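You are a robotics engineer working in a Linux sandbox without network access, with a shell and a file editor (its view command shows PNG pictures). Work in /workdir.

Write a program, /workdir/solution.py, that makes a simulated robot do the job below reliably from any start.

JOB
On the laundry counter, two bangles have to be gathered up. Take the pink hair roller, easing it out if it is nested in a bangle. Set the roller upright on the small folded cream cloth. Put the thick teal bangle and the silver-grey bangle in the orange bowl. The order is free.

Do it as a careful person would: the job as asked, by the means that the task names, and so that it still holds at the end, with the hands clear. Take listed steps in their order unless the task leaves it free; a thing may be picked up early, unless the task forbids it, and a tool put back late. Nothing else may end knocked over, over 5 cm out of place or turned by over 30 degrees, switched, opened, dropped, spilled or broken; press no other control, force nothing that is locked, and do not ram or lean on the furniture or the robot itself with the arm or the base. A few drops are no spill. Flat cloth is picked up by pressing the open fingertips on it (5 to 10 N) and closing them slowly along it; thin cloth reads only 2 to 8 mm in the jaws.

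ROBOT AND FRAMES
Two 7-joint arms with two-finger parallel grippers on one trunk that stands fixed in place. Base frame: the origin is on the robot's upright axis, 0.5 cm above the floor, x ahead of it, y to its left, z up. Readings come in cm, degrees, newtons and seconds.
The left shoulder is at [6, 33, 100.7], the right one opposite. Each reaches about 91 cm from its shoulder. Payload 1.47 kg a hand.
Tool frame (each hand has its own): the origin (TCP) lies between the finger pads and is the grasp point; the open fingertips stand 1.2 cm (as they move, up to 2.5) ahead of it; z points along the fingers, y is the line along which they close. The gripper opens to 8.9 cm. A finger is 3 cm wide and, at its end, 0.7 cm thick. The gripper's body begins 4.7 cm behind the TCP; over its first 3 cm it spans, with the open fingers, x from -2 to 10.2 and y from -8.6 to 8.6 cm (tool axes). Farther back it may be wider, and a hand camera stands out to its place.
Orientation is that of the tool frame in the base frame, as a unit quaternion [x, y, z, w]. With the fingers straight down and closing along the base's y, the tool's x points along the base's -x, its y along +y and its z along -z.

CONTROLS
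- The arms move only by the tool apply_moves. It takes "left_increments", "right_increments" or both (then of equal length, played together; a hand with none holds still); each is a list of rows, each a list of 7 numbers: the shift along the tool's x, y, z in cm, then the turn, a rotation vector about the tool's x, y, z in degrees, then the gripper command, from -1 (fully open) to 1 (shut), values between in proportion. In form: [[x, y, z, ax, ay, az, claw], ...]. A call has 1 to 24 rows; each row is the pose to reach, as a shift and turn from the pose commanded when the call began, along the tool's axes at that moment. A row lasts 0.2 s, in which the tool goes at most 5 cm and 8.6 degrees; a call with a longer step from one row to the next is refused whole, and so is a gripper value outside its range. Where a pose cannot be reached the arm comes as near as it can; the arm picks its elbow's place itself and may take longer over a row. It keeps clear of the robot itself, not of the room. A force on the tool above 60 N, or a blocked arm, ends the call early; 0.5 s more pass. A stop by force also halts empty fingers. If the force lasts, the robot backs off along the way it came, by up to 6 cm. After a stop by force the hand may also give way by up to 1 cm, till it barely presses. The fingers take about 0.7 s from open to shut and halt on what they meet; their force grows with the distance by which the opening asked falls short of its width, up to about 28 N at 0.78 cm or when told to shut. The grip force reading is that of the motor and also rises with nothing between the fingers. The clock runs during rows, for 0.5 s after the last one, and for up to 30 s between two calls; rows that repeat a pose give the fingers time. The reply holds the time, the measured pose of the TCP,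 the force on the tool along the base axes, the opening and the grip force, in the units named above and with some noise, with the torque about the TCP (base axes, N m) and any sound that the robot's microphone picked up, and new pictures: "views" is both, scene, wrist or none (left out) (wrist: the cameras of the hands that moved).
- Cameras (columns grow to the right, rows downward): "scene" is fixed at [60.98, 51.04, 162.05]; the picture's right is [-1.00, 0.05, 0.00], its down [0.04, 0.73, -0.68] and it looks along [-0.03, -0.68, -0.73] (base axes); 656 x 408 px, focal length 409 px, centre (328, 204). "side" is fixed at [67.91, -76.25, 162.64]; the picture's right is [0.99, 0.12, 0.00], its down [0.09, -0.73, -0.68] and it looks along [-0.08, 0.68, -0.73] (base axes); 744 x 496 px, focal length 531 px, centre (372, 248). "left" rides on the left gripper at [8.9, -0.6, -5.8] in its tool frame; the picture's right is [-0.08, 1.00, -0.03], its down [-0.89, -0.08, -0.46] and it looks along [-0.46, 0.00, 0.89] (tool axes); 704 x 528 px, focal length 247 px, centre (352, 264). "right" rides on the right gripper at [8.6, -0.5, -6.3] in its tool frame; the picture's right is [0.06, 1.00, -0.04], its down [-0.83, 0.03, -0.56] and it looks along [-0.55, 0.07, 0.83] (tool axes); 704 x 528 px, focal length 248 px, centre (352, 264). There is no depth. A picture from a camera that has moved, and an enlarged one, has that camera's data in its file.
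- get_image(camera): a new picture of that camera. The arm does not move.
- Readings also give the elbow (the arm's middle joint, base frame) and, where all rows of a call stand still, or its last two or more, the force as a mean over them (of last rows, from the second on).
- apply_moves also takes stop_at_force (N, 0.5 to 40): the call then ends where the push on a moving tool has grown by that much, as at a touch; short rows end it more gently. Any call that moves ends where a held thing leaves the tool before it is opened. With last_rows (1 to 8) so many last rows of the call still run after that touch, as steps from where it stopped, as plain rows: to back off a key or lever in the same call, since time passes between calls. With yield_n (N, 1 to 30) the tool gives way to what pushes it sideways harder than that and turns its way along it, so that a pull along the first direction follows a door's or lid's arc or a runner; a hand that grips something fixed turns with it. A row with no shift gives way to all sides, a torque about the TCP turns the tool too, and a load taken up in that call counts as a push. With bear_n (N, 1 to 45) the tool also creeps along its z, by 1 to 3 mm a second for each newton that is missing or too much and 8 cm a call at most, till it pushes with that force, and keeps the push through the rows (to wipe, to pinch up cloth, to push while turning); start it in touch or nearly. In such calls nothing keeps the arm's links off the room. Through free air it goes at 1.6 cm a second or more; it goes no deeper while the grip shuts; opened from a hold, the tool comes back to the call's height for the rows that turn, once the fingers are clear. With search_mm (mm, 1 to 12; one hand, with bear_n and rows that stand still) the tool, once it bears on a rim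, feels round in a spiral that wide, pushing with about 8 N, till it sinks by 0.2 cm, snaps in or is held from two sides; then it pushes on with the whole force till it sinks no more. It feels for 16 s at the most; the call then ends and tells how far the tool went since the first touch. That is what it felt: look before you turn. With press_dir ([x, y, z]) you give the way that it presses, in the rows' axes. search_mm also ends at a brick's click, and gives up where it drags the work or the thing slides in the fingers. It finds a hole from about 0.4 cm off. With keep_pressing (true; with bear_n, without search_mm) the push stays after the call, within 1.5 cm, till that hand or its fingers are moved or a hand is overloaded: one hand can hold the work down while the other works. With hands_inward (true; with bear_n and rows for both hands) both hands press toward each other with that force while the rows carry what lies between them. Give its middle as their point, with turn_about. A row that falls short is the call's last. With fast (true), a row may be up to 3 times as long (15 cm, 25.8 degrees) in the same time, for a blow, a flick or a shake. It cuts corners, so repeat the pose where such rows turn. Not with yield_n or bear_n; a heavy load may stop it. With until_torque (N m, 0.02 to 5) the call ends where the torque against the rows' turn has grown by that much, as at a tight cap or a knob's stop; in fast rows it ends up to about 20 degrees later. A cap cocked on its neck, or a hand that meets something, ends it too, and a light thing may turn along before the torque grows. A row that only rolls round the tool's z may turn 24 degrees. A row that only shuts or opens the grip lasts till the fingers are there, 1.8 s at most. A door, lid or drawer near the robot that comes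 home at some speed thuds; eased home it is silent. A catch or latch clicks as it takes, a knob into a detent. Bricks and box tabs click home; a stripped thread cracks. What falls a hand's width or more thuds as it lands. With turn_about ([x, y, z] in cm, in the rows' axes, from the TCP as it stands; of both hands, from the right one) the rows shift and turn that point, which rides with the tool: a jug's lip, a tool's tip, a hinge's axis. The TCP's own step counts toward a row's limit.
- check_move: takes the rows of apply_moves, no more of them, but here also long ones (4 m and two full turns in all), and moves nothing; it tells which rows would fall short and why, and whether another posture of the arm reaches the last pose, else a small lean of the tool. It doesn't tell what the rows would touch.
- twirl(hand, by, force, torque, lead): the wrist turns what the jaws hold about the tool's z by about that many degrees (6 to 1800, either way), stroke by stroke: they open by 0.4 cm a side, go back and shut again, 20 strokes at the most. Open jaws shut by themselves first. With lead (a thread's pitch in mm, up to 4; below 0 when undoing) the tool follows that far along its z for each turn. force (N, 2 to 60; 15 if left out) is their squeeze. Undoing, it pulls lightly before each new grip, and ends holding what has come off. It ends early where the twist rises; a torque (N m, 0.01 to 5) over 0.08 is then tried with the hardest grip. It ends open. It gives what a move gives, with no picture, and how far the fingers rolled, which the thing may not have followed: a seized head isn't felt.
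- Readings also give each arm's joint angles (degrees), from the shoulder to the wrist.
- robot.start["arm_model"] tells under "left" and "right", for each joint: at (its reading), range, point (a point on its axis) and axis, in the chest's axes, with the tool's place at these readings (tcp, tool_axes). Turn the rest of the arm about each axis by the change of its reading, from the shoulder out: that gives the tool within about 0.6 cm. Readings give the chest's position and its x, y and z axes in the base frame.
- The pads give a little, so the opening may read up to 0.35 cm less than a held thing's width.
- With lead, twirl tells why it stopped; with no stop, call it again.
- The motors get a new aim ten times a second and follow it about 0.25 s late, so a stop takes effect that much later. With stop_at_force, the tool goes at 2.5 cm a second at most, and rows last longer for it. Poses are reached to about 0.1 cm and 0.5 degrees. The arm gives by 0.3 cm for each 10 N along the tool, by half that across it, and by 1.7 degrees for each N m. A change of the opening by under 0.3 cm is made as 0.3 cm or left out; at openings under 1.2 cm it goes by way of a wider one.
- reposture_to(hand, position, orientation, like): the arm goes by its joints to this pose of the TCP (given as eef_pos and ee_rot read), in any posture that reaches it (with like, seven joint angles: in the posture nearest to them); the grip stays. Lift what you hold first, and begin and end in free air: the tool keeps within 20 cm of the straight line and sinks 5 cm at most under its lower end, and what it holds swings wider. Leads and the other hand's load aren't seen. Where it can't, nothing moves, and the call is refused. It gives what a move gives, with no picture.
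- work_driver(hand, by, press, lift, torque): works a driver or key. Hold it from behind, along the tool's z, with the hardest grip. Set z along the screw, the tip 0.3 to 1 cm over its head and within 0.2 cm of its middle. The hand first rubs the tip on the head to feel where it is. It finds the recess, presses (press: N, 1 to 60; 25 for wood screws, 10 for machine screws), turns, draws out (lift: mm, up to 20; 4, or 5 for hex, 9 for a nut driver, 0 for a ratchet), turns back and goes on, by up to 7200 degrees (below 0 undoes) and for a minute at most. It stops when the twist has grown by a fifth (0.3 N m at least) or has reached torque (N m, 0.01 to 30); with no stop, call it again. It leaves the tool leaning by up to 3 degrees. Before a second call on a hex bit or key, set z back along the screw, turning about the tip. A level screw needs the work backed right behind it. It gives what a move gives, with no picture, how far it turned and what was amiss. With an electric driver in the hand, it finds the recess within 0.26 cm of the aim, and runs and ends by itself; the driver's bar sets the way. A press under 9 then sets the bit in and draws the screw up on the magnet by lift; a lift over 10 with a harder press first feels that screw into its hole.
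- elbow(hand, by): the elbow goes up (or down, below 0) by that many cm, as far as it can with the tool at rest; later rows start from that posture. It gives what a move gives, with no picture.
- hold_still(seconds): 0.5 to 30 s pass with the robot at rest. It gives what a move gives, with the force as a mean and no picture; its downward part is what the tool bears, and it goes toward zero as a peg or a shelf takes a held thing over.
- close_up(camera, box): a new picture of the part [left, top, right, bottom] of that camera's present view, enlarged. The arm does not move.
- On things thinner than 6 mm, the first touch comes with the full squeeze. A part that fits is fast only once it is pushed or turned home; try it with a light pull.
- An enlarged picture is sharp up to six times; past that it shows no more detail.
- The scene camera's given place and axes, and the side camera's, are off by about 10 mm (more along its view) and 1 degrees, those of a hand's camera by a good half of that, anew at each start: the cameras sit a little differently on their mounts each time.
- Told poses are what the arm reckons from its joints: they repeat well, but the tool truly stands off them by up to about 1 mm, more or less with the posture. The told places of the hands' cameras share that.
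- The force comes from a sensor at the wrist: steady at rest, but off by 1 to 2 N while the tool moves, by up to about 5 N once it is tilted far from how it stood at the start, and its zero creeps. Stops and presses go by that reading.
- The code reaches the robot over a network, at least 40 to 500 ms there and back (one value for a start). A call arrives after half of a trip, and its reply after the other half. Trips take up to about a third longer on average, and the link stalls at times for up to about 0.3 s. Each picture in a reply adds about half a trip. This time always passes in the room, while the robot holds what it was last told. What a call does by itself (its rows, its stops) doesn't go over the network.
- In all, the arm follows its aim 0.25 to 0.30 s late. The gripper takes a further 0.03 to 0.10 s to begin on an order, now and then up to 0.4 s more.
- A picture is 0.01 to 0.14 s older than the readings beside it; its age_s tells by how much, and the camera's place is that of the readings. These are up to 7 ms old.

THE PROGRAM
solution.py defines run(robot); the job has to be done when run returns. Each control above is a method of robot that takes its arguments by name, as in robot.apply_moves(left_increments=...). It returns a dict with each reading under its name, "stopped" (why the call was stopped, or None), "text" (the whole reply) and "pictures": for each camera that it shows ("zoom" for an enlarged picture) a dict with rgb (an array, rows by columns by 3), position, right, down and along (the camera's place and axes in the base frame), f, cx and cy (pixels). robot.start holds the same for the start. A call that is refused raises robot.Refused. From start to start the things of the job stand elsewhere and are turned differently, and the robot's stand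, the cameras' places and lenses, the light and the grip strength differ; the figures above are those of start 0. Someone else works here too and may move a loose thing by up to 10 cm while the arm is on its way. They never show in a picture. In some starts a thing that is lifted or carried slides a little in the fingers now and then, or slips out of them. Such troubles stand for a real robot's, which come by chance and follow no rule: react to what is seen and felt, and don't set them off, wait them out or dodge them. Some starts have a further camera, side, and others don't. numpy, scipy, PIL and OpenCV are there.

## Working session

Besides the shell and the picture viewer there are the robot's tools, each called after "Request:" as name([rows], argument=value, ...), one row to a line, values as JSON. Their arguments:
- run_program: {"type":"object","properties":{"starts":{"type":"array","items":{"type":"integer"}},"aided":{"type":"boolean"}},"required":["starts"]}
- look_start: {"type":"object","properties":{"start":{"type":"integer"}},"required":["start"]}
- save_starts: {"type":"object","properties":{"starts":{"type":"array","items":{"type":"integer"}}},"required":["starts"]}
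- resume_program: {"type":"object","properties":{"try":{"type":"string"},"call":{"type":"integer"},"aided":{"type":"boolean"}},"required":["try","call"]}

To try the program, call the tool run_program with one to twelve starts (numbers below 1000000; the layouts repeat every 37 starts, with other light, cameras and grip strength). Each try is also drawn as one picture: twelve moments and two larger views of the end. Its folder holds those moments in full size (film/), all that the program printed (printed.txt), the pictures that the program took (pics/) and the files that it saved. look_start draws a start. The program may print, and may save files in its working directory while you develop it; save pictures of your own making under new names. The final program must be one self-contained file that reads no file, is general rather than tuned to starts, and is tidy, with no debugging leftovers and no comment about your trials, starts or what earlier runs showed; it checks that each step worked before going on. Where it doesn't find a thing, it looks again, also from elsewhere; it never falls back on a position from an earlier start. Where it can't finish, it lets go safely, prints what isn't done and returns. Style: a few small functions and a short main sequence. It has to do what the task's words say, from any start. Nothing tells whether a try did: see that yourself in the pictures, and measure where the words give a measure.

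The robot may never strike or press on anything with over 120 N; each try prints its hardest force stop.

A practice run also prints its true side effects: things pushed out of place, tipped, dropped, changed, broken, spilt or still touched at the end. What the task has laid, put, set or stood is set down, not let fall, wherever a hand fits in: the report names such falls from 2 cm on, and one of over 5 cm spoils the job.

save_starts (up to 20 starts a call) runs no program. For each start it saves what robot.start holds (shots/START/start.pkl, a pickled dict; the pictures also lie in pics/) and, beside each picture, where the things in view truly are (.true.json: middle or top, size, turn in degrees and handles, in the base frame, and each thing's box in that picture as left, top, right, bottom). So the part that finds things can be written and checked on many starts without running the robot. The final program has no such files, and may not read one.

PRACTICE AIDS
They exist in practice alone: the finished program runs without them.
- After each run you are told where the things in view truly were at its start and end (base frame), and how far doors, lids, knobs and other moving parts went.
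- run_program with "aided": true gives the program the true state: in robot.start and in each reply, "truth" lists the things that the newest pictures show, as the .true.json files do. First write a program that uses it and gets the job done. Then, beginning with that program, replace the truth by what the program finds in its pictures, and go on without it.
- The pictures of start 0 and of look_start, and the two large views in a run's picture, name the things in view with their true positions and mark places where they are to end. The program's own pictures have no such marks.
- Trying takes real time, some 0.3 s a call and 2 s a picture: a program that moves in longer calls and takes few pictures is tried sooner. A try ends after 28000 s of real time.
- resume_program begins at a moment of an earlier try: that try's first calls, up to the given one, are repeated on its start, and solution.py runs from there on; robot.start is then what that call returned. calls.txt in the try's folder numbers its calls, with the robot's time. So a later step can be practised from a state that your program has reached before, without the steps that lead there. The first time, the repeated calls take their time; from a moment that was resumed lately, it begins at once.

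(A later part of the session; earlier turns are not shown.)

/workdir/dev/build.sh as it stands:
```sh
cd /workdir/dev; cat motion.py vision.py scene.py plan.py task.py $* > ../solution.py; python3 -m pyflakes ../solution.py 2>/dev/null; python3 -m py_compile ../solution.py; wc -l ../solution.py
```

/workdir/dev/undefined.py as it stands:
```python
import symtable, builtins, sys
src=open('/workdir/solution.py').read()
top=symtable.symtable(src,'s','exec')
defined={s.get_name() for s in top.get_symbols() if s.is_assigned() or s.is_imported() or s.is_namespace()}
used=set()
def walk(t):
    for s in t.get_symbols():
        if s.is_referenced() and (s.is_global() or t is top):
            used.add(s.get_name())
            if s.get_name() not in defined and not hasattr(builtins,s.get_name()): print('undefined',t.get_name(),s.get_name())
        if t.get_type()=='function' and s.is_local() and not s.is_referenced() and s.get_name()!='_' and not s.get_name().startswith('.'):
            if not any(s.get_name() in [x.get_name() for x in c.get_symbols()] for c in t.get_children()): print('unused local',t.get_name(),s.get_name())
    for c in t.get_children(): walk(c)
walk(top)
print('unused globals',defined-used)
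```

```bash
cd /workdir/dev; cat task.py; cat dbg.py knock.py resume.py cfg.py ft.sh
```

```text
# ---------------------------------------------------------------- getting about

def route(scene, hand, at, axes, limit, z):
    """The way to a pose with the hand drawn in to a distance from its shoulder and raised to z, and its cost."""
    def via(point, turned):
        moved = point - heading(hand.bearing(point)) * max(0, level_distance(point, hand.shoulder) - limit)
        return hand.within_reach(moved + max(0, z - point[2]) * UP, turned, ARM_LENGTH + 0.3), turned

    poses = [(hand.at, hand.axes), via(hand.at, hand.axes), via(at, axes), (at, axes)]
    posts, worst = np.reshape(scene.posts(), (-1, 7)) + [0, 0, 0, 0, 1.5, 1.5, 0], 0
    for (start, start_axes), (end, end_axes) in zip(poses, poses[1:]):
        turn = Rotation.from_matrix(start_axes.T @ end_axes).as_rotvec()
        for part in np.linspace(0, 1, 20):
            pose = start + part * (end - start), start_axes @ Rotation.from_rotvec(part * turn).as_matrix()
            worst = max(worst, intrusion(posts, hand.body(*pose, hand.opening)))
    return Plan(cost=worst - limit / 200 + z / 2000, poses=poses[1:])


def travel(scene, hand, at, axes):
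    """Goes to a pose by the best way past the things. A load stays low where it can, so that a slip does least harm."""
    heights = (0, scene.rim + 6, scene.rim + 9) if scene.z else (0,)
    way = cheapest(route(scene, hand, at, axes, limit, z) for limit in (99, 76, 70, 64, 58, 52) for z in heights
                   if z == 0 or z > min(at[2], hand.at[2]))
    for point, turned in way.poses:
        if np.linalg.norm(point - hand.at) > 0.4 or np.abs(turned - hand.axes).max() > 0.02:
            hand.move(point, turned, 2 if hand.taken else 4.5)


def park(scene, hand):
    try:
        travel(scene, hand, *hand.station(*PARKED))
    except OutOfReach:
        hand.unfold()


def park_hands(scene, but=None):
    for hand in scene.hands:
        if hand is not but:
            park(scene, hand)


def bring(scene, hand, at, axes):
    """Takes a hand to a pose over the counter, with the other one parked."""
    park_hands(scene, but=hand)
    try:
        travel(scene, hand, at, axes)
    except OutOfReach:
        park(scene, hand)
        hand.unfold()
        travel(scene, hand, at, axes)


def survey(scene):
    """Looks over the counter with both hands, each time from somewhat other places."""
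    views, turn = [], (0, 8, -8)[scene.surveys % 3]
    scene.surveys += 1
    if scene.z is not None:
        park_hands(scene)
    for hand in sorted(scene.hands, key=lambda hand: -hand.outward * hand.at[1]):
        hand.unfold()
    for hand in scene.hands:
        hand.asked = FULL_OPEN
        for bearing, *rest in LOOKOUTS:
            bring(scene, hand, *hand.station(bearing + turn, *rest))
            views.append(hand.look())
    scene.learn(views)


def overlook(scene, name, back=10):
    """A view of a thing from above and before it, by the hand that holds something or else by the nearer one."""
    place = scene.place(name)
    hand = min(scene.hands, key=lambda hand: (not hand.serves(place), not hand.taken, level_distance(place, hand.at)))
    distance, yaw = level_distance(place, hand.shoulder), hand.bearing(place)
    back = min(back, distance - 34)
    axes = orient(yaw, np.clip(25 + 2 * back, 15, 55))
    bring(scene, hand, hand.within_reach(np.r_[place[:2], scene.rim + 11] - back * heading(yaw), axes), axes)
    return hand.look()


def relocate(scene, name, view):
    """Finds a thing near its known place, in this view or in one from further back."""
    if not scene.spot(name, view) and not scene.spot(name, overlook(scene, name, 17)):
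        scene.mistaken.append((name, scene.places.pop(name)))
        scene.stale = True
        raise Trouble(f"the {NAMES[name]} is not where it was seen")


def approach(scene, name, planner):
    """Brings a hand over a thing, planning anew until the thing and the bowl show where the plan has them."""
    for _ in range(5):
        plan, planned, bowl, yaw = planner(), scene.place(name), scene.place("bowl"), scene.top_yaw
        if plan.cost > WORST_COST:
            relocate(scene, name, overlook(scene, name))
            if level_distance(scene.places[name], planned) < 1 and scene.turned_from(yaw) < 8:
                break
            continue
        try:
            bring(scene, plan.hand, plan.hover, plan.axes)
        except OutOfReach:
            plan.hand.tried.append(plan)
            continue
        view = plan.hand.look()
        if name != "bowl":
            scene.spot("bowl", view)
        relocate(scene, name, view)
        shift, steady = scene.places[name] - planned, level_distance(scene.places["bowl"], bowl) < 1
        if steady and np.linalg.norm(shift) < (2 if name == "cloth" else 0.4) and scene.turned_from(yaw) < 8:
            if name != "cloth":
                plan.at, plan.near = plan.at + shift, plan.near + shift
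            bring(scene, plan.hand, plan.hover, plan.axes)
            return plan
    scene.stale = True
    raise Trouble(f"there is no clear way to the {NAMES[name]}")


# ---------------------------------------------------------------- handling things

def grasp(scene, name, planner):
    """Shuts a hand on a thing and returns the plan that it went by."""
    plan = approach(scene, name, planner)
    hand, known, yaw = plan.hand, dict(scene.places), scene.top_yaw
    hand.tried.append(plan)
    hand.grip(plan.opening, 2)
    hand.move(plan.near, stop_at_force=5)
    view = hand.look()
    scene.spot("bowl", view)
    if not scene.spot(name, view) or any(level_distance(scene.places[key], known[key]) > 0.9 for key in known):
        raise Trouble(f"the {NAMES[name]} or the bowl does not show where it was")
    if scene.turned_from(yaw) > 20:
        raise Trouble(f"the {NAMES[name]} points another way")
    if name in ("roller", "bowl"):
        hand.move(plan.at, step=0.5, stop_at_force=4)
    elif not hand.touch(plan.at - 2 * UP) or hand.at[2] > plan.at[2] + 0.25 + 0.4 * plan.width:
        raise Trouble(f"the fingers did not meet the counter at the {NAMES[name]}")
    plan.at = hand.at
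    hand.grip(0)
    if not max(plan.width - 0.6, 0.1) < hand.opening < plan.width + 0.9:
        raise Trouble(f"the grip missed the {NAMES[name]}")
    return plan


def let_go(hand, plan):
    hand.taken = None
    hand.grip(plan.opening)
    hand.move(plan.near, step=0.6)
    hand.move(plan.top, step=2)


def make_room(scene, planner):
    """Slides the bowl a little if it is in a hand's way or too far to reach down into."""
    goal = better_bowl_place(scene, planner) if scene.slides < 3 else None
    if goal is not None:
        scene.slides += 1
        plan = grasp(scene, "bowl", lambda: plan_slide(scene, goal))
        plan.hand.move(plan.end.at, step=0.4, stop_at_force=10)
        scene.places["bowl"] = goal
        let_go(plan.hand, plan.end)


def take(scene, name, planner):
    """Eases a thing straight up and returns the hand that holds it."""
    make_room(scene, planner)
    plan = grasp(scene, name, planner)
    plan.hand.taken = plan
    del scene.places[name]
    plan.hand.move(plan.near, step=0.5)
    return plan.hand


def set_down(hand, plan, under=0.0, over=np.inf):
    """Lowers what a hand holds till it touches, at most so far under or over the plan's pose, lets go and leaves."""
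    hand.move(plan.near, stop_at_force=4)
    if hand.opening < EMPTY:
        raise Trouble(f"the {hand.side} hand has lost its load")
    if hand.touch(plan.at - under * UP) and hand.at[2] > plan.at[2] + over:
        hand.tried.append(plan)
        raise Trouble(f"the {hand.side} hand met something too high up to let go")
    let_go(hand, plan)


def put_back(scene):
    hand = scene.holder()
    if hand:
        bring(scene, hand, hand.taken.top, hand.taken.axes)
        set_down(hand, hand.taken, under=0.3)


def back_off(scene):
    """After trouble: finds out whether a hand still holds its load, and raises it clear of the things."""
    for hand in scene.hands:
        if hand.taken:
            hand.grip(0)
            if hand.opening < EMPTY:
                hand.taken = None
        if not hand.taken and hand.asked == 0:
            hand.grip(hand.opening + 1.5)
        if scene.z is not None and hand.at[2] < scene.rim + 2:
            hand.move(hand.within_reach(hand.at + 2.5 * UP, hand.axes), step=0.6)
            hand.move(hand.within_reach(way_out(hand.at, hand.axes, scene.rim + 9), hand.axes), step=2)


# ---------------------------------------------------------------- the job

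def take_roller(scene):
    """Takes the roller by its top. If it has fallen with its top out of reach, it is only turned for the next try."""
    if "fallen" not in scene.places:
        return take(scene, "roller", lambda: plan_roller_move(scene, scene.place("roller")))
    plan = take(scene, "fallen", lambda: plan_fallen_move(scene)).taken
    if plan.lean > 90:
        bring(scene, plan.hand, plan.end.near, plan.end.axes)
        set_down(plan.hand, plan.end, under=2)
        scene.places["fallen"], scene.top_yaw = plan.foot, scene.top_yaw + plan.swing
        raise Trouble("the fallen hair roller had to be turned first")
    return plan.hand


def stand_roller(scene, name):
    if scene.holder() or "fallen" in scene.places or not scene.on_cloth(scene.place(name)):
        hand = scene.holder() or take_roller(scene)
        lean, load = hand.taken.lean, hand.taken.load
        plan = approach(scene, "cloth", lambda: plan_hold(scene, hand, lean, load, scene.cloth_top()))
        set_down(hand, plan, under=1.5, over=1.5)
        scene.places[name] = scene.cloth_top()
    view = overlook(scene, "cloth")
    relocate(scene, "cloth", view)
    relocate(scene, name, view)
    if not scene.on_cloth(scene.place(name)):
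        raise Trouble("the roller does not stand on the cloth")


def stow_bangle(scene, name):
    if scene.holder() or name in scene.places:
        hand = scene.holder() or take(scene, name, lambda: plan_bangle_move(scene, name))
        set_down(hand, approach(scene, "bowl", lambda: plan_lay(scene, hand, name, hand.taken.load)))
        if scene.in_bowl(name, hand.look()):
            return
    if not scene.in_bowl(name, overlook(scene, "bowl", 7)):
        scene.stale = True
        raise Trouble(f"the {NAMES[name]} does not show in the bowl")


def persist(robot, scene, step, name):
    """Tries a step until it has worked, a few times at most, and tells whether it has."""
    for attempt in range(ATTEMPTS):
        try:
            back_off(scene)
            if scene.stale or attempt % 4 == 3 or (attempt == 0 and scene.holder()):
                put_back(scene)
                survey(scene)
            step(scene, name)
            return True
        except (Trouble, robot.Refused) as trouble:
            print("Trouble:", trouble)
    return False


def clear_hands(robot, scene):
    for action in (back_off, put_back, park_hands):
        try:
            action(scene)
        except (Trouble, robot.Refused) as trouble:
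            print("Trouble in clearing the hands:", trouble)


def run(robot):
    scene, done = Scene([Hand(robot, "left"), Hand(robot, "right")]), {}
    for name in ("roller", "teal", "silver", "roller"):  # the roller again, to see that it still stands
        done[name] = persist(robot, scene, stow_bangle if name in BANGLES else stand_roller, name)
    clear_hands(robot, scene)
    for name, worked in done.items():
        goal = "in the bowl" if name in BANGLES else "upright on the cloth"
        print(f"The {NAMES[name]} is {goal}." if worked else f"NOT DONE: the {NAMES[name]} has not been seen {goal}.")


# ---- dev-only tracing
import json, sys, time, traceback
LOG, TRUE, LAST, TR = [], {}, {}, open('trace.txt', 'w', buffering=1)
np.set_printoptions(suppress=True, precision=2, linewidth=200, legacy='1.25')
def tr(*a): print(*a, file=TR)
def named(things):
    out = {}
    for t in things:
        n = t['name']
        if n == 'bangle': n = 'teal' if t['size'][2] / t['size'][0] > 0.2 else 'silver'
        out[{'hair roller': 'roller', 'polishing cloth': 'cloth', 'drip bowl': 'bowl'}.get(n, n)] = t
    return out
def where(): return '/'.join(f.name for f in traceback.extract_stack() if f.name in ('survey', 'make_room', 'take', 'approach', 'set_down', 'overlook', 'back_off', 'put_back', 'touch', 'grip', 'travel', 'clear_hands'))
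def wrap(owner, name):
    def deco(f):
        if owner is None: old = globals()[name]; globals()[name] = lambda *a, **k: f(old, *a, **k)
        else: old = getattr(owner, name); setattr(owner, name, lambda *a, **k: f(old, *a, **k))
    return deco
@wrap(Hand, 'note')
def _(old, self, reply):
    r = old(self, reply); s = self.side
    tr("   ", s[0], "t", reply["time"], where(), self.at, "w", self.opening, "F", reply[s + "_ft_force"], "q", np.round(reply[s + "_joint angles"]).astype(int), (r or "")[:130], {k: v for k, v in reply.items() if not k.startswith(("left", "right", "chest", "t", "pictures", "stopped", "arm_model"))} or "")
    T = named(reply.get('truth', [])); TRUE.update(T)
    for k, t in T.items():
        if 'tilt' not in t or 'socks' in k or 'caps' in k or 'pod' in k or k in ('flannel', 'lid'): continue
        c = np.array(t['centre']); rel = (c - self.at) @ self.axes
        if k in LAST and np.linalg.norm(c - LAST[k][0]) > .25 and np.linalg.norm(rel - LAST[k][1]) > .25:
            tr('      moved', k, LAST[k][0], '->', c, 'tilt', t['tilt'], 'in tool', LAST[k][1].round(1), '->', rel.round(1))
        LAST[k] = c, rel
    return r
@wrap(Hand, 'look')
def _(old, hand):
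    r = hand.robot.get_image(camera=hand.side); TRUE.update(named(r.get('truth', [])))
    p = dict(r['pictures'][hand.side]); p.pop('rgb')
    LOG.append(dict(tag=where(), side=hand.side, at=hand.at.tolist(), axes=hand.axes.tolist(), opening=hand.opening, truth=dict(TRUE), loads=[x.tolist() for x in hand.loads()], mount=hand.mount.tolist(), tint=hand.tint.tolist(), uses=[], cam={k: np.asarray(v).tolist() for k, v in p.items()}))
    return View(hand, r['pictures'][hand.side])
def err(name, p): name = name.replace('fallen', 'roller'); return (np.array(p[:2]) - TRUE[name]['centre'][:2]) if name in TRUE else ''
@wrap(Scene, 'search')
def _(old, self, name, views, *a):
    p, q = old(self, name, views, *a); tr('  search', name, len(views), where(), p, 'score %.2f' % q, 'err', err(name, p)); LOG[-1]['uses'].append(name); return p, q
@wrap(None, 'fit_bowl')
def _(old, views, *a):
    p, q = old(views, *a)
    if len(views) > 1: tr('  search bowl', len(views), where(), p, 'score %.2f' % q, 'err', err('bowl', p), TRUE.get('bowl', {}).get('foot_top_z'))
    return p, q
@wrap(Scene, 'spot')
def _(old, self, name, view):
    r = old(self, name, view)
    if name == 'bowl' and r: tr('  search bowl 1', where(), self.places[name], 'score 1', 'err', err('bowl', self.places[name])); LOG[-1]['uses'].append('bowl')
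    return r
@wrap(None, 'fit_fallen')
def _(old, views, *a):
    p, q = old(views, *a); t = TRUE.get('roller', {}).get('centre', np.zeros(3)); tr('     fit fallen', p[:4], '%.2f' % q, 'err', p[1:4] + 1.6 * p[4] * UP - t); return p, q
@wrap(Scene, 'spot_fallen')
def _(old, self, views, *a):
    r = old(self, views, *a); t = TRUE.get('roller', {}); LOG[-1]['uses'].append('fallen')
    if r:
        p = self.places['fallen']
        tr('  fallen', len(views), where(), 'yaw %.0f true %s tilt %s' % (self.top_yaw % 360, (t.get('yaw', 0) + 90) % 180, t.get('tilt')), 'sign %.0f' % (1e6 * self.top_sign), [round(1e6 * sum(hole_sign(v, p, self.top_yaw + k, self.scale) for v in views)) for k in (0, 180)])
    return r
@wrap(Scene, 'in_bowl')
def _(old, self, name, view):
    r = old(self, name, view); tr('  in_bowl', name, r); LOG[-1]['uses'].append('in_' + name); return r
@wrap(Scene, 'learn')
def _(old, self, views):
    t = time.process_time(); old(self, views); tr('  learn %.1fs' % (time.process_time() - t), [(round(c[0]), round(c[1]), c[3]) for c in self.clutter], [h.mount for h in self.hands])
    for e in LOG[-len(views):]:
        h = self.hands[e['side'] == 'right']; e['mount'], e['tint'], e['z'], e['scale'], e['clutter'] = h.mount.tolist(), h.tint.tolist(), self.z, self.scale, self.clutter
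@wrap(None, 'approach')
def _(old, scene, name, planner):
    p = old(scene, name, planner); a = p.axes; tilt = np.degrees(np.arccos(-a[2, 2])); yaw = np.degrees(np.arctan2(a[1, 2], a[0, 2]))
    tr('  plan', name, p.hand.side, 'cost %.1f tilt %.0f turn %.0f roll %.0f' % (p.cost, tilt, yaw - p.hand.bearing(p.at), Rotation.from_matrix(orient(yaw, tilt).T @ a).as_rotvec(degrees=True)[2]), p.at, 'lean', getattr(p, 'lean', ''), getattr(p, 'swing', '')); return p
@wrap(Trouble, '__init__')
def _(old, self, text): old(self, text); tr('  TROUBLE', text)
@wrap(None, 'run')
def _(old, robot):
    try: old(robot)
    finally: json.dump(LOG, open('log.json', 'w'))


# ---- dev-only: lays the roller down on the way, pointing anywhere, to exercise the recovery; skips the bangles
KNOCKED = []
def choose(scene, hand, start, load, rng):
    for n in range(3000):
        if n % 300 == 0: want = rng.uniform(0, 360)
        foot, yaw = start + rng.uniform(.2, .9) * (scene.place('cloth') - start) + [rng.uniform(0, 5), 0, 0], rng.uniform(0, 360)
        if level_distance(foot, start) < 7.5 or level_distance(foot, scene.places.get('silver', (0, 0))) < 7.5: continue
        if scene.on_cloth(foot, 9):
            if rng.uniform() < .6: continue
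            foot[2] += 1.2
        p = plan_hold(scene, hand, 65, load, foot, yaw); swing = (want - yaw + 180) % 360 - 180
        if p.cost > 2.5 or abs(swing) > 150: continue
        for lean, way in itertools.product((100, 115), (yaw, yaw + 180)):
            a, b = (plan_hold(scene, hand, lean, roller_load(scene, lean, True), foot, way + k) for k in (0, swing))
            if a.cost + b.cost < 2.5: return p, a, b, 'test knock towards %.0f at %s (%d)' % (want, foot, n)
def first(scene):
    load = roller_load(scene, 65, False) + [0, 0, 1.0]
    return cheapest(plan_hold(scene, h, 65, load, scene.place('roller')) for h in scene.hands if h.serves(scene.place('cloth')))
@wrap(None, 'take_roller')
def _(old, scene):
    if KNOCKED: return old(scene)
    start = scene.place('roller'); hand = take(scene, 'roller', lambda: first(scene)); KNOCKED.append(1); t = hand.taken
    hand.taken = None; c = choose(scene, hand, start, t.load, np.random.default_rng(int(abs(scene.z) * 1e4))); hand.taken = t
    if not c: return hand
    p, a, b, text = c
    bring(scene, hand, p.near, p.axes); set_down(hand, p, under=2)
    bring(scene, hand, a.top, a.axes); hand.move(a.near); hand.touch(a.at - 2 * UP); hand.grip(0); hand.taken = a; hand.move(a.near, step=.6)
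    bring(scene, hand, b.near, b.axes); set_down(hand, b, under=2)
    raise Trouble(text)
def stow_bangle(scene, name): pass
def print(*a, p=print, **k):
    if 'in the bowl' not in str(a): p(*a, **k)
ATTEMPTS = 6


# ---- dev-only: resumed mid-job, so draw the hand back first and recall the bowl's first place
@wrap(Scene, '__init__')
def _(old, self, hands):
    old(self, hands); self.bowl_home = np.array(HOME)
    for h in hands:
        if h.at[0] > 55: h.move(np.r_[50, h.at[1], h.at[2] + 4]); h.move(*h.station(*PARKED))
HOME = 82.3, 5.05
cd /workdir/runs; for d in $*; do echo == $d; sed -n '/test knock\|left the tool\|test drop/,$p' $d/trace.txt | grep -E "fallen|TROUBLE|plan |search cloth 1 approach|take/touch|moved|search roller" | sed -e 's/stopped in row.*//' -e 's/  */ /g' | grep -v "fit fallen" | cut -c1-130 | head -${N:-40}; done
```

```bash
cd /workdir/dev; timeout 500 python3 ev_plan.py base 2>&1 | tail -45; sh build.sh dbg.py knock.py; python3 undefined.py | grep -v "unused local"
```

```text
0 roller r c0.1 (30,-0,-0) | teal r c1.0 (40,-2,-0) lay r c1.0 (29,-1,24) 0.9/-0.0 | silver r c1.0 (40,3,-0) lay r c1.0 (29,0,-24) 0.9/0.0 13s
1 roller l c0.2 (30,-0,-0) | teal r c1.1 (40,3,-0) lay r c1.1 (29,1,-24) 0.5/-0.4 | silver r c1.0 (40,3,-0) lay r c1.0 (32,1,-24) 0.7/-0.1 16s
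2 roller l c0.6 (40,-0,-0) | teal r c1.1 (40,3,-0) lay r c1.1 (29,-1,24) 0.9/-0.1 | silver r c0.9 (40,-3,-0) lay r c0.9 (26,1,-12) 0.7/-0.1 17s
3 roller l c0.1 (30,-0,-0) | teal l c1.2 (40,34,-0) lay l c1.1 (29,1,-24) 0.9/-0.1 | silver l c0.9 (40,3,-0) lay l c0.9 (26,1,-12) 0.7/-0.1 16s
4 roller l c0.1 (30,-0,-0) | teal r c1.0 (40,2,-0) lay r c1.0 (29,1,-24) 0.9/-0.1 | silver r c1.0 (40,-3,-0) lay r c1.0 (26,-19,-12) 0.8/-0.0 15s
5 roller l c0.1 (30,-0,-0) | teal l c0.9 (40,3,-0) lay l c0.9 (29,1,-24) 0.8/-0.1 | silver r c0.9 (40,2,-0) lay r c0.9 (29,1,-24) 0.6/-0.2 24s
6 roller l c0.1 (30,-0,-0) | teal r c4.6 (40,2,-0) lay r c4.6 (47,1,-12) 3.2/2.7 | silver r c4.6 (40,3,-0) lay r c4.6 (47,1,-12) 3.2/2.7 8s
7 roller l c0.1 (30,-0,-0) | teal r c1.4 (40,2,-0) lay r c1.4 (32,-0,-36) 0.8/-0.4 | silver r c1.3 (40,2,-0) lay r c1.3 (32,-0,-36) 0.8/-0.4 15s
8 roller l c0.1 (30,-0,-0) | teal r c1.0 (40,-3,-0) lay r c1.0 (29,-1,24) 0.9/-0.0 | silver r c1.0 (40,-2,-0) lay r c1.0 (29,-1,24) 0.9/0.0 16s
9 roller r c0.1 (30,-0,-0) | teal r c1.0 (40,-2,-0) lay r c1.0 (29,-1,24) 0.9/0.0 | silver r c1.0 (40,2,-0) lay r c1.0 (29,0,-24) 0.9/0.0 16s
10 roller r c0.1 (30,-0,-0) | teal r c1.0 (40,3,-0) lay r c1.0 (29,1,-24) 0.7/-0.2 | silver r c0.9 (40,3,-0) lay r c0.9 (29,1,-24) 0.7/-0.2 20s
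11 roller l c0.1 (30,-0,-0) | teal r c1.0 (40,-2,-0) lay r c1.0 (29,-1,24) 0.9/0.0 | silver r c1.0 (40,3,-0) lay r c1.0 (23,-0,12) 0.8/-0.1 18s
12 roller l c0.2 (30,-0,-0) | teal r c1.9 (40,2,-0) lay r c1.9 (35,1,-24) 1.4/0.7 | silver r c1.9 (40,3,-0) lay r c1.9 (35,1,-24) 1.4/0.7 14s
13 roller l c0.1 (30,-0,-0) | teal r c1.4 (40,-2,-0) lay r c1.4 (32,-1,36) 1.2/0.1 | silver r c1.3 (40,3,-0) lay r c1.3 (32,1,-24) 1.1/0.3 14s
14 roller l c0.1 (30,-0,-0) | teal r c1.1 (40,3,-0) lay r c1.1 (29,-1,24) 1.0/0.0 | silver r c1.0 (40,-2,-0) lay r c1.0 (26,-18,-12) 0.5/-0.3 21s
15 roller r c0.1 (30,-0,-0) | teal r c0.9 (40,-2,-0) lay r c0.9 (29,-1,24) 0.8/-0.0 | silver r c0.9 (40,3,-0) lay r c0.9 (29,1,-24) 0.6/-0.2 13s
16 roller l c4.9 (35,5,-0) | teal l c3.9 (50,-32,-0) lay l c1.2 (32,-1,24) 1.0/-0.1 | silver l c1.1 (40,-4,-0) lay l c0.9 (29,1,-24) 0.6/-0.2 16s
17 roller l c0.7 (40,-0,-0) | teal r c1.1 (40,3,-0) lay r c1.1 (29,1,-24) 0.9/-0.1 | silver r c1.0 (40,-3,-0) lay r c1.0 (32,1,-24) 0.8/-0.1 13s
18 roller l c0.2 (25,-0,-0) | teal l c1.0 (40,2,-0) lay l c1.0 (29,1,-24) 0.9/-0.0 | silver l c1.0 (40,3,-0) lay l c1.0 (29,0,-24) 0.9/0.0 14s
19 roller r c1.0 (45,-0,-0) | teal r c1.0 (40,-2,-0) lay r c1.0 (29,1,-24) 0.9/-0.1 | silver r c1.0 (40,3,-0) lay r c1.0 (26,19,12) 0.8/-0.0 16s
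20 roller l c0.3 (30,-0,-0) | teal r c1.1 (40,2,-0) lay r c1.1 (29,1,-24) 1.0/0.0 | silver r c1.0 (40,-3,0) lay r c1.0 (26,19,12) 0.5/-0.3 19s
21 roller r c0.2 (30,-0,-0) | teal r c0.9 (40,2,-0) lay r c0.9 (29,1,-24) 0.8/-0.1 | silver l c0.9 (40,3,-0) lay l c0.9 (29,1,-24) 0.6/-0.2 21s
22 roller l c0.3 (30,-0,-0) | teal r c5.6 (40,2,0) lay r c5.6 (41,1,-12) 3.8/3.4 | silver r c5.6 (40,-3,-0) lay r c5.6 (41,-1,12) 3.8/3.4 7s
23 roller l c0.1 (30,-0,-0) | teal l c4.3 (40,3,-0) lay l c4.3 (47,2,-24) 3.1/2.2 | silver l c4.3 (40,2,-0) lay l c4.3 (47,2,-24) 3.1/2.2 9s
24 roller l c0.2 (25,-30,-0) | teal l c1.3 (40,58,-0) lay l c1.0 (29,1,-24) 0.9/0.0 | silver l c1.0 (40,3,-0) lay l c1.0 (23,0,-12) 0.8/-0.1 14s
25 roller l c0.2 (30,-0,-0) | teal r c1.1 (40,3,-0) lay r c1.1 (26,1,-24) 0.5/-0.4 | silver r c0.8 (40,-2,-0) lay r c0.8 (26,-0,12) 0.8/-0.0 13s
26 roller l c0.8 (40,-0,-0) | teal r c1.0 (40,2,-0) lay r c1.0 (29,1,-24) 0.9/0.0 | silver r c1.0 (40,3,0) lay r c1.0 (29,0,-24) 0.9/0.0 16s
27 roller l c0.1 (30,-0,-0) | teal l c1.0 (40,-3,-0) lay l c1.0 (29,1,-24) 0.8/-0.1 | silver l c1.2 (40,4,-0) lay l c0.9 (29,-1,24) 0.8/-0.1 20s
28 roller l c0.1 (30,-0,-0) | teal l c2.0 (40,29,-0) lay l c1.9 (41,0,-48) 1.3/-0.4 | silver l c1.9 (40,3,-0) lay l c1.9 (41,-0,-48) 1.3/-0.3 9s
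29 roller l c0.1 (30,-0,-0) | teal r c1.6 (40,2,-0) lay r c1.6 (35,-1,36) 1.3/0.1 | silver r c1.4 (40,-3,-0) lay r c1.4 (35,0,-36) 1.0/-0.2 12s
30 roller l c0.1 (30,-0,-0) | teal r c1.0 (40,2,-0) lay r c1.0 (29,1,-24) 0.8/-0.1 | silver r c1.0 (40,-2,-0) lay r c1.0 (29,-1,24) 0.8/-0.1 13s
31 roller r c0.1 (30,-0,-0) | teal r c1.0 (40,3,-0) lay r c1.0 (29,-1,24) 0.9/-0.0 | silver r c1.0 (40,3,-0) lay r c1.0 (29,-1,24) 0.9/-0.0 21s
32 roller l c0.1 (30,-0,-0) | teal r c1.2 (40,2,-0) lay r c1.2 (26,-19,-24) 0.6/-0.3 | silver r c1.1 (40,3,-0) lay r c1.1 (26,-19,-24) 0.7/-0.2 17s
33 roller l c0.1 (30,-0,-0) | teal r c1.1 (40,3,-0) lay r c1.1 (29,1,-24) 1.0/0.0 | silver r c1.0 (40,3,-0) lay r c1.0 (26,-19,-12) 0.5/-0.3 20s
34 roller r c0.1 (30,-0,-0) | teal r c5.2 (40,2,-0) lay r c5.2 (44,1,-12) 3.6/3.1 | silver r c5.2 (40,-22,-0) lay r c5.1 (44,-1,12) 3.5/3.1 8s
35 roller r c0.2 (30,-0,-0) | teal r c1.4 (40,3,-0) lay r c1.4 (32,-0,-36) 1.0/-0.2 | silver r c1.0 (40,3,-0) lay r c1.0 (32,1,-24) 0.8/-0.1 14s
36 roller l c0.1 (30,-0,-0) | teal r c1.4 (40,-3,-0) lay r c1.4 (26,19,12) 1.0/0.3 | silver r c1.0 (40,2,-0) lay r c1.0 (29,0,-24) 0.9/0.0 18s
1217 ../solution.py
unused globals {'run', '_', 'sys'}
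```

Request:
run_program(starts=[3818,3821,3822,3823,3825,3827], aided=true)

```text
start 3818: the program ran to its end; ended at 333 s after 148 calls; force stops 0; side effects: none; picture: runs/031_start3818/film.png
truly, at the start (base frame, cm): hair roller middle [63.5, 8.6, 94.1], turned -89.0 degrees; polishing cloth middle [78.8, 31.4, 91.6], turned -42.0 degrees; bangle middle [64.0, 8.7, 91.7], turned -83.0 degrees; drip bowl middle [83.7, -13.6, 95.7], turned -163.0 degrees; bangle middle [79.0, -30.1, 91.5], turned 169.0 degrees
truly, at the end (base frame, cm): hair roller middle [80.3, 32.3, 95.3], turned -92.0 degrees; polishing cloth middle [79.6, 32.1, 91.6], turned -38.0 degrees; bangle middle [64.2, 8.9, 91.7], turned -83.0 degrees; drip bowl middle [83.7, -13.6, 95.7], turned -163.0 degrees; bangle middle [79.0, -30.1, 91.5], turned 169.0 degrees
truly, parts that move: tumble dryer water tank slides from 0 (shut) to 208 (open) mm: 0 at the start, 0 to 0 on the way, 0 at the end; tumble dryer program dial turns from 0 (shut) to 315 (open) degrees: -0 at the start, -0 to -0 on the way, -0 at the end; laundry chest duster drawer slides from 0 (shut) to 409 (open) mm: 0 at the start, 0 to 0 on the way, 0 at the end
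Trouble: test knock towards 133 at [74.72 20.06 90.94] (0)
Trouble: the hair roller has not been found
Trouble: the fallen hair roller had to be turned first
The hair roller is upright on the cloth.

start 3821: the program ran to its end; ended at 357 s after 153 calls; force stops 0; side effects: none; picture: runs/031_start3821/film.png
truly, at the start (base frame, cm): hair roller middle [60.3, -7.7, 84.3], turned -77.0 degrees; polishing cloth middle [66.0, 16.3, 82.1], turned 32.0 degrees; bangle middle [60.3, -7.7, 82.1], turned -77.0 degrees; drip bowl middle [77.8, -8.6, 85.7], turned 86.0 degrees; bangle middle [62.1, -25.9, 82.0], turned -114.0 degrees; stain brush middle [61.5, -48.0, 83.1], turned -75.0 degrees; tumble dryer start button middle [53.3, -23.5, 70.3], slid to -0.0 (shut 0.0, open 0.2); tumble dryer power button middle [52.8, -13.7, 70.3], slid to -0.0 (shut 0.0, open 0.2)
truly, at the end (base frame, cm): hair roller middle [64.8, 16.2, 85.4], turned -46.0 degrees; polishing cloth middle [66.7, 15.7, 82.1], turned 35.0 degrees; bangle middle [60.3, -7.7, 82.1], turned -77.0 degrees; drip bowl middle [77.8, -8.6, 85.7], turned 86.0 degrees; bangle middle [62.1, -25.9, 82.0], turned -114.0 degrees
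truly, parts that move: tumble dryer start button slides from 0 (shut) to 2 (open) mm: -0 at the start, -0 to -0 on the way, -0 at the end; tumble dryer power button slides from 0 (shut) to 2 (open) mm: -0 at the start, -0 to -0 on the way, -0 at the end
Trouble: test knock towards 213 at [63.73  5.53 81.49] (2)
Trouble: the hair roller has not been found
Trouble: the fallen hair roller had to be turned first
The hair roller is upright on the cloth.

start 3822: the program ran to its end; ended at 225 s after 105 calls; force stops 0; side effects: none; picture: runs/031_start3822/film.png
truly, at the start (base frame, cm): hair roller middle [68.1, 11.5, 94.0], turned 84.0 degrees; polishing cloth middle [55.7, 28.2, 91.5], turned 109.0 degrees; bangle middle [68.0, 11.2, 91.6], turned 93.0 degrees; drip bowl middle [78.4, -12.9, 95.6], turned 168.0 degrees; bangle middle [59.8, -26.1, 91.4], turned 151.0 degrees
truly, at the end (base frame, cm): hair roller middle [56.6, 28.7, 95.2], turned 112.0 degrees; polishing cloth middle [56.4, 28.8, 91.5], turned 109.0 degrees; bangle middle [68.0, 11.2, 91.6], turned 93.0 degrees; drip bowl middle [78.4, -12.9, 95.6], turned 168.0 degrees; bangle middle [59.8, -26.1, 91.4], turned 151.0 degrees
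truly, parts that move: tumble dryer water tank slides from 0 (shut) to 206 (open) mm: 0 at the start, 0 to 0 on the way, 0 at the end; tumble dryer program dial turns from 0 (shut) to 315 (open) degrees: -0 at the start, -0 to -0 on the way, -0 at the end
Trouble: the left hand has lost its load
Trouble: the hair roller has not been found
Trouble in clearing the hands: it found no way there; nothing moved
The hair roller is upright on the cloth.

start 3823: the program ran to its end; ended at 994 s after 394 calls; force stops 0; side effects: roller tipped; picture: runs/031_start3823/film.png
truly, at the start (base frame, cm): hair roller middle [64.8, 1.1, 85.1], turned -23.0 degrees; polishing cloth middle [83.9, 10.9, 82.8], turned -80.0 degrees; bangle middle [64.8, 1.1, 82.9], turned -23.0 degrees; drip bowl middle [86.0, -8.3, 86.6], turned 69.0 degrees; bangle middle [62.1, -22.7, 82.8], turned -75.0 degrees
truly, at the end (base frame, cm): hair roller middle [80.5, 5.8, 84.9], turned -35.0 degrees; polishing cloth middle [83.8, 10.9, 82.8], turned -80.0 degrees; bangle middle [64.8, 1.1, 82.9], turned -23.0 degrees; drip bowl middle [86.0, -8.3, 86.6], turned 69.0 degrees; bangle middle [62.1, -22.7, 82.8], turned -75.0 degrees
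Trouble: test knock towards 189 at [80.09  6.4  83.29] (1)
Trouble: the hair roller has not been found
Trouble: the fallen hair roller had to be turned first
Trouble: the fallen hair roller had to be turned first
Trouble: the fallen hair roller had to be turned first
Trouble: there is no clear way to the fallen hair roller
Trouble: there is no clear way to the fallen hair roller
Trouble: there is no clear way to the fallen hair roller
Trouble: there is no clear way to the fallen hair roller
Trouble: there is no clear way to the fallen hair roller
Trouble: there is no clear way to the fallen hair roller
Trouble: there is no clear way to the fallen hair roller
NOT DONE: the hair roller has not been seen upright on the cloth.

start 3825: the program ran to its end; ended at 217 s after 95 calls; force stops 0; side effects: none; picture: runs/031_start3825/film.png
truly, at the start (base frame, cm): hair roller middle [53.9, -2.8, 95.5], turned -40.0 degrees; polishing cloth middle [75.3, 11.8, 93.0], turned -25.0 degrees; bangle middle [53.7, -2.3, 93.2], turned -53.0 degrees; drip bowl middle [57.0, -20.8, 97.2], turned 174.0 degrees; bangle middle [50.6, -39.1, 92.9], turned 11.0 degrees
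truly, at the end (base frame, cm): hair roller middle [75.8, 11.7, 96.8], turned 3.0 degrees; polishing cloth middle [75.4, 11.9, 93.0], turned -25.0 degrees; bangle middle [53.6, -2.5, 93.1], turned -54.0 degrees; drip bowl middle [57.0, -20.8, 97.2], turned 174.0 degrees; bangle middle [50.6, -39.1, 92.9], turned 11.0 degrees; stain brush middle [50.4, -63.4, 94.2], turned -138.0 degrees
truly, parts that move: tumble dryer water tank slides from 0 (shut) to 210 (open) mm: 0 at the start, 0 to 0 on the way, 0 at the end; hand steamer steam switch slides from 0 (shut) to 15 (open) mm: 0 at the start, 0 to 0 on the way, 0 at the end; laundry chest duster drawer slides from 0 (shut) to 414 (open) mm: 69.7 at the start, 69.7 to 69.7 on the way, 69.7 at the end
Trouble: the left hand fell short
Trouble: the hair roller has not been found
The hair roller is upright on the cloth.

start 3827: the program ran to its end; ended at 353 s after 142 calls; force stops 0; side effects: none; picture: runs/031_start3827/film.png
truly, at the start (base frame, cm): hair roller middle [89.1, 15.1, 83.5], turned -151.0 degrees; polishing cloth middle [75.3, 26.1, 81.3], turned 96.0 degrees; bangle middle [89.1, 15.1, 81.4], turned -151.0 degrees; drip bowl middle [82.4, 5.0, 84.9], turned 107.0 degrees; bangle middle [71.4, -21.2, 81.2], turned 171.0 degrees
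truly, at the end (base frame, cm): hair roller middle [76.6, 26.5, 84.6], turned -177.0 degrees; polishing cloth middle [74.7, 26.7, 81.3], turned 94.0 degrees; bangle middle [89.1, 15.1, 81.4], turned -151.0 degrees; drip bowl middle [82.4, 5.0, 84.9], turned 107.0 degrees; bangle middle [71.4, -21.2, 81.2], turned 171.0 degrees
truly, parts that move: hand steamer steam switch slides from 0 (shut) to 13 (open) mm: 0 at the start, 0 to 0 on the way, 0 at the end; laundry chest duster drawer slides from 0 (shut) to 365 (open) mm: 64.6 at the start, 64.6 to 64.6 on the way, 64.6 at the end
Trouble: it found no way there; nothing moved
Trouble: it found no way there; nothing moved
Trouble: it found no way there; nothing moved
Trouble: the fallen hair roller had to be turned first
The hair roller is upright on the cloth.
```

```bash
cd /workdir/runs; N=70 sh ../dev/ft.sh 031_start3823; grep -n -B6 -A3 "no way there" 031_start3822/trace.txt | cut -c1-200 | tail -30; tail -8 031_start3822/trace.txt | cut -c1-200; tail -8 031_start3822/calls.txt | cut -c1-250
```

```text
== 031_start3823
 TROUBLE test knock towards 189 at [80.09 6.4 83.29] (1)
 TROUBLE the hair roller has not been found
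 search roller 12 survey [ 37.75 -24.41 82.13] score 0.23 err [-42.45 -30.71]
 search fallen 12 survey [80.18 6.05 83.26] score 1.17 err [-0.02 -0.25]
 fallen 12 survey yaw 187 true 7.0 tilt 90 sign 30 [30, 0]
 fallen 1 take/approach yaw 187 true 7.0 tilt 90 sign 21 [0, 0]
 plan fallen right cost 1.9 tilt 42 turn -3 roll 23 [81.87 6.01 86.29] lean 130 45
 fallen 1 take yaw 187 true 7.0 tilt 90 sign 14 [0, 0]
 r t 193.2 take/touch [81.95 6.05 86.64] w 4.81 F [0.4, 0.3, 1.4] q [ 15 70 29 46 -46 28 47] 
 TROUBLE the fallen hair roller had to be turned first
 search roller 12 survey [77.75 -8.21 82.08] score 0.28 err [ -2.65 -14.21]
 search fallen 12 survey [80.33 5.76 83.21] score 1.19 err [-0.07 -0.24]
 fallen 12 survey yaw 233 true 53.0 tilt 90 sign 56 [45, 0]
 TROUBLE the left hand fell short
 TROUBLE the left hand fell short
 TROUBLE the left hand fell short
 TROUBLE the left hand fell short
 TROUBLE the left hand fell short
 TROUBLE the left hand fell short
 fallen 1 take/approach yaw 233 true 53.0 tilt 90 sign 39 [0, 0]
 plan fallen left cost 3.0 tilt 44 turn 50 roll -30 [80.98 7.59 86.43] lean 130 -90
 fallen 1 take yaw 233 true 53.0 tilt 90 sign 27 [0, 0]
 l t 337.5 take/touch [81.01 7.67 86.97] w 4.84 F [-0.1, 0.7, 1.0] q [-125 -96 77 52 76 62 71] 
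 TROUBLE the fallen hair roller had to be turned first
 TROUBLE the right hand fell short
 TROUBLE the right hand fell short
 TROUBLE the right hand fell short
 TROUBLE the right hand fell short
 TROUBLE the right hand fell short
 TROUBLE the right hand fell short
 fallen 1 take/approach yaw 141 true 141.0 tilt 90 sign 19 [0, 0]
 plan fallen left cost 6.7 tilt 40 turn -17 roll -0 [81.62 4.99 86.52] lean 130 90
 fallen 1 take yaw 142 true 141.0 tilt 90 sign 13 [0, 0]
 l t 429.8 take/touch [81.61 4.97 86.14] w 4.76 F [-0.6, -0.4, 1.7] q [-126 -82 99 65 112 60 -58] 
 moved roller [80.3 5.9 85.3] -> [80.5 5.8 84.9] tilt 90 in tool [-2.3 0. 0.1] -> [-2.5 0. 0.5]
 TROUBLE the fallen hair roller had to be turned first
 TROUBLE the left hand fell short
 TROUBLE the left hand fell short
 TROUBLE the left hand fell short
 TROUBLE the left hand fell short
 TROUBLE the left hand fell short
 TROUBLE the left hand fell short
 TROUBLE the left hand fell short
 TROUBLE the left hand fell short
 TROUBLE the left hand fell short
 TROUBLE the left hand fell short
 TROUBLE there is no clear way to the fallen hair roller
 search roller 12 survey [96.5 56.5 82.08] score 0.24 err [16. 50.7]
 search fallen 12 survey [80.56 5.52 83.21] score 1.19 err [ 0.06 -0.28]
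 fallen 12 survey yaw 234 true 55.0 tilt 90 sign 161 [152, 0]
 TROUBLE the left hand fell short
 TROUBLE the left hand fell short
 TROUBLE the left hand fell short
 TROUBLE the left hand fell short
 TROUBLE the left hand fell short
 fallen 1 take/approach yaw 234 true 55.0 tilt 90 sign 112 [0, 0]
 TROUBLE there is no clear way to the fallen hair roller
 search roller 12 survey [ 42.97 -28.08 82.05] score 0.24 err [-37.53 -33.88]
 search fallen 12 survey [80.58 5.47 83.18] score 1.17 err [ 0.08 -0.33]
 fallen 12 survey yaw 233 true 55.0 tilt 90 sign 191 [113, 0]
 fallen 1 take/approach yaw 235 true 55.0 tilt 90 sign 131 [0, 0]
 TROUBLE there is no clear way to the fallen hair roller
 search roller 12 survey [ 32.75 -40.05 82.06] score 0.24 err [-47.75 -45.85]
 search fallen 12 survey [80.58 5.58 83.19] score 1.20 err [ 0.08 -0.22]
 fallen 12 survey yaw 235 true 55.0 tilt 90 sign 178 [86, 0]
 fallen 1 take/approach yaw 234 true 55.0 tilt 90 sign 124 [0, 0]
 TROUBLE there is no clear way to the fallen hair roller
 search roller 12 survey [78. -8.15 82.07] score 0.27 err [ -2.5 -13.95]
 search fallen 12 survey [80.57 5.54 83.2 ] score 1.20 err [ 0.07 -0.26]
 fallen 12 survey yaw 235 true 55.0 tilt 90 sign 237 [150, 0]
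    l t 218.3 set_down [ 48.08  29.4  109.09] w 4.84 F [-1.2, -0.5, 0.4] q [-77 -56  46 162 -57 -65  73]  
    l t 220.1 overlook/travel [ 46.23  29.63 111.22] w 4.84 F [-0.7, -0.4, 0.8] q [ -85  -48   43  127 -110  -70  116]  
  search cloth 1  [56.29 28.83 90.77] score 0.65 err [-0.11  0.03]
  search roller 1  [56.59 28.72 92.01] score 0.77 err [-0.01  0.02]
  search cloth 1  [56.29 28.83 90.77] score 0.68 err [-0.11  0.03]
  search roller 1  [56.6  28.75 92.01] score 0.75 err [-0.    0.05]
    l t 225.2 clear_hands/travel [ 23.22  62.51 121.8 ] w 4.84 F [-0.2, -0.2, 0.2] q [-168   -3  104   72 -175  -94  176]  
  TROUBLE the left hand fell short
97 212.6 s apply_moves
98 215.0 s apply_moves
99 216.4 s apply_moves
100 218.3 s apply_moves
101 220.1 s apply_moves
102 220.2 s get_image
103 221.2 s get_image
104 225.2 s apply_moves
```

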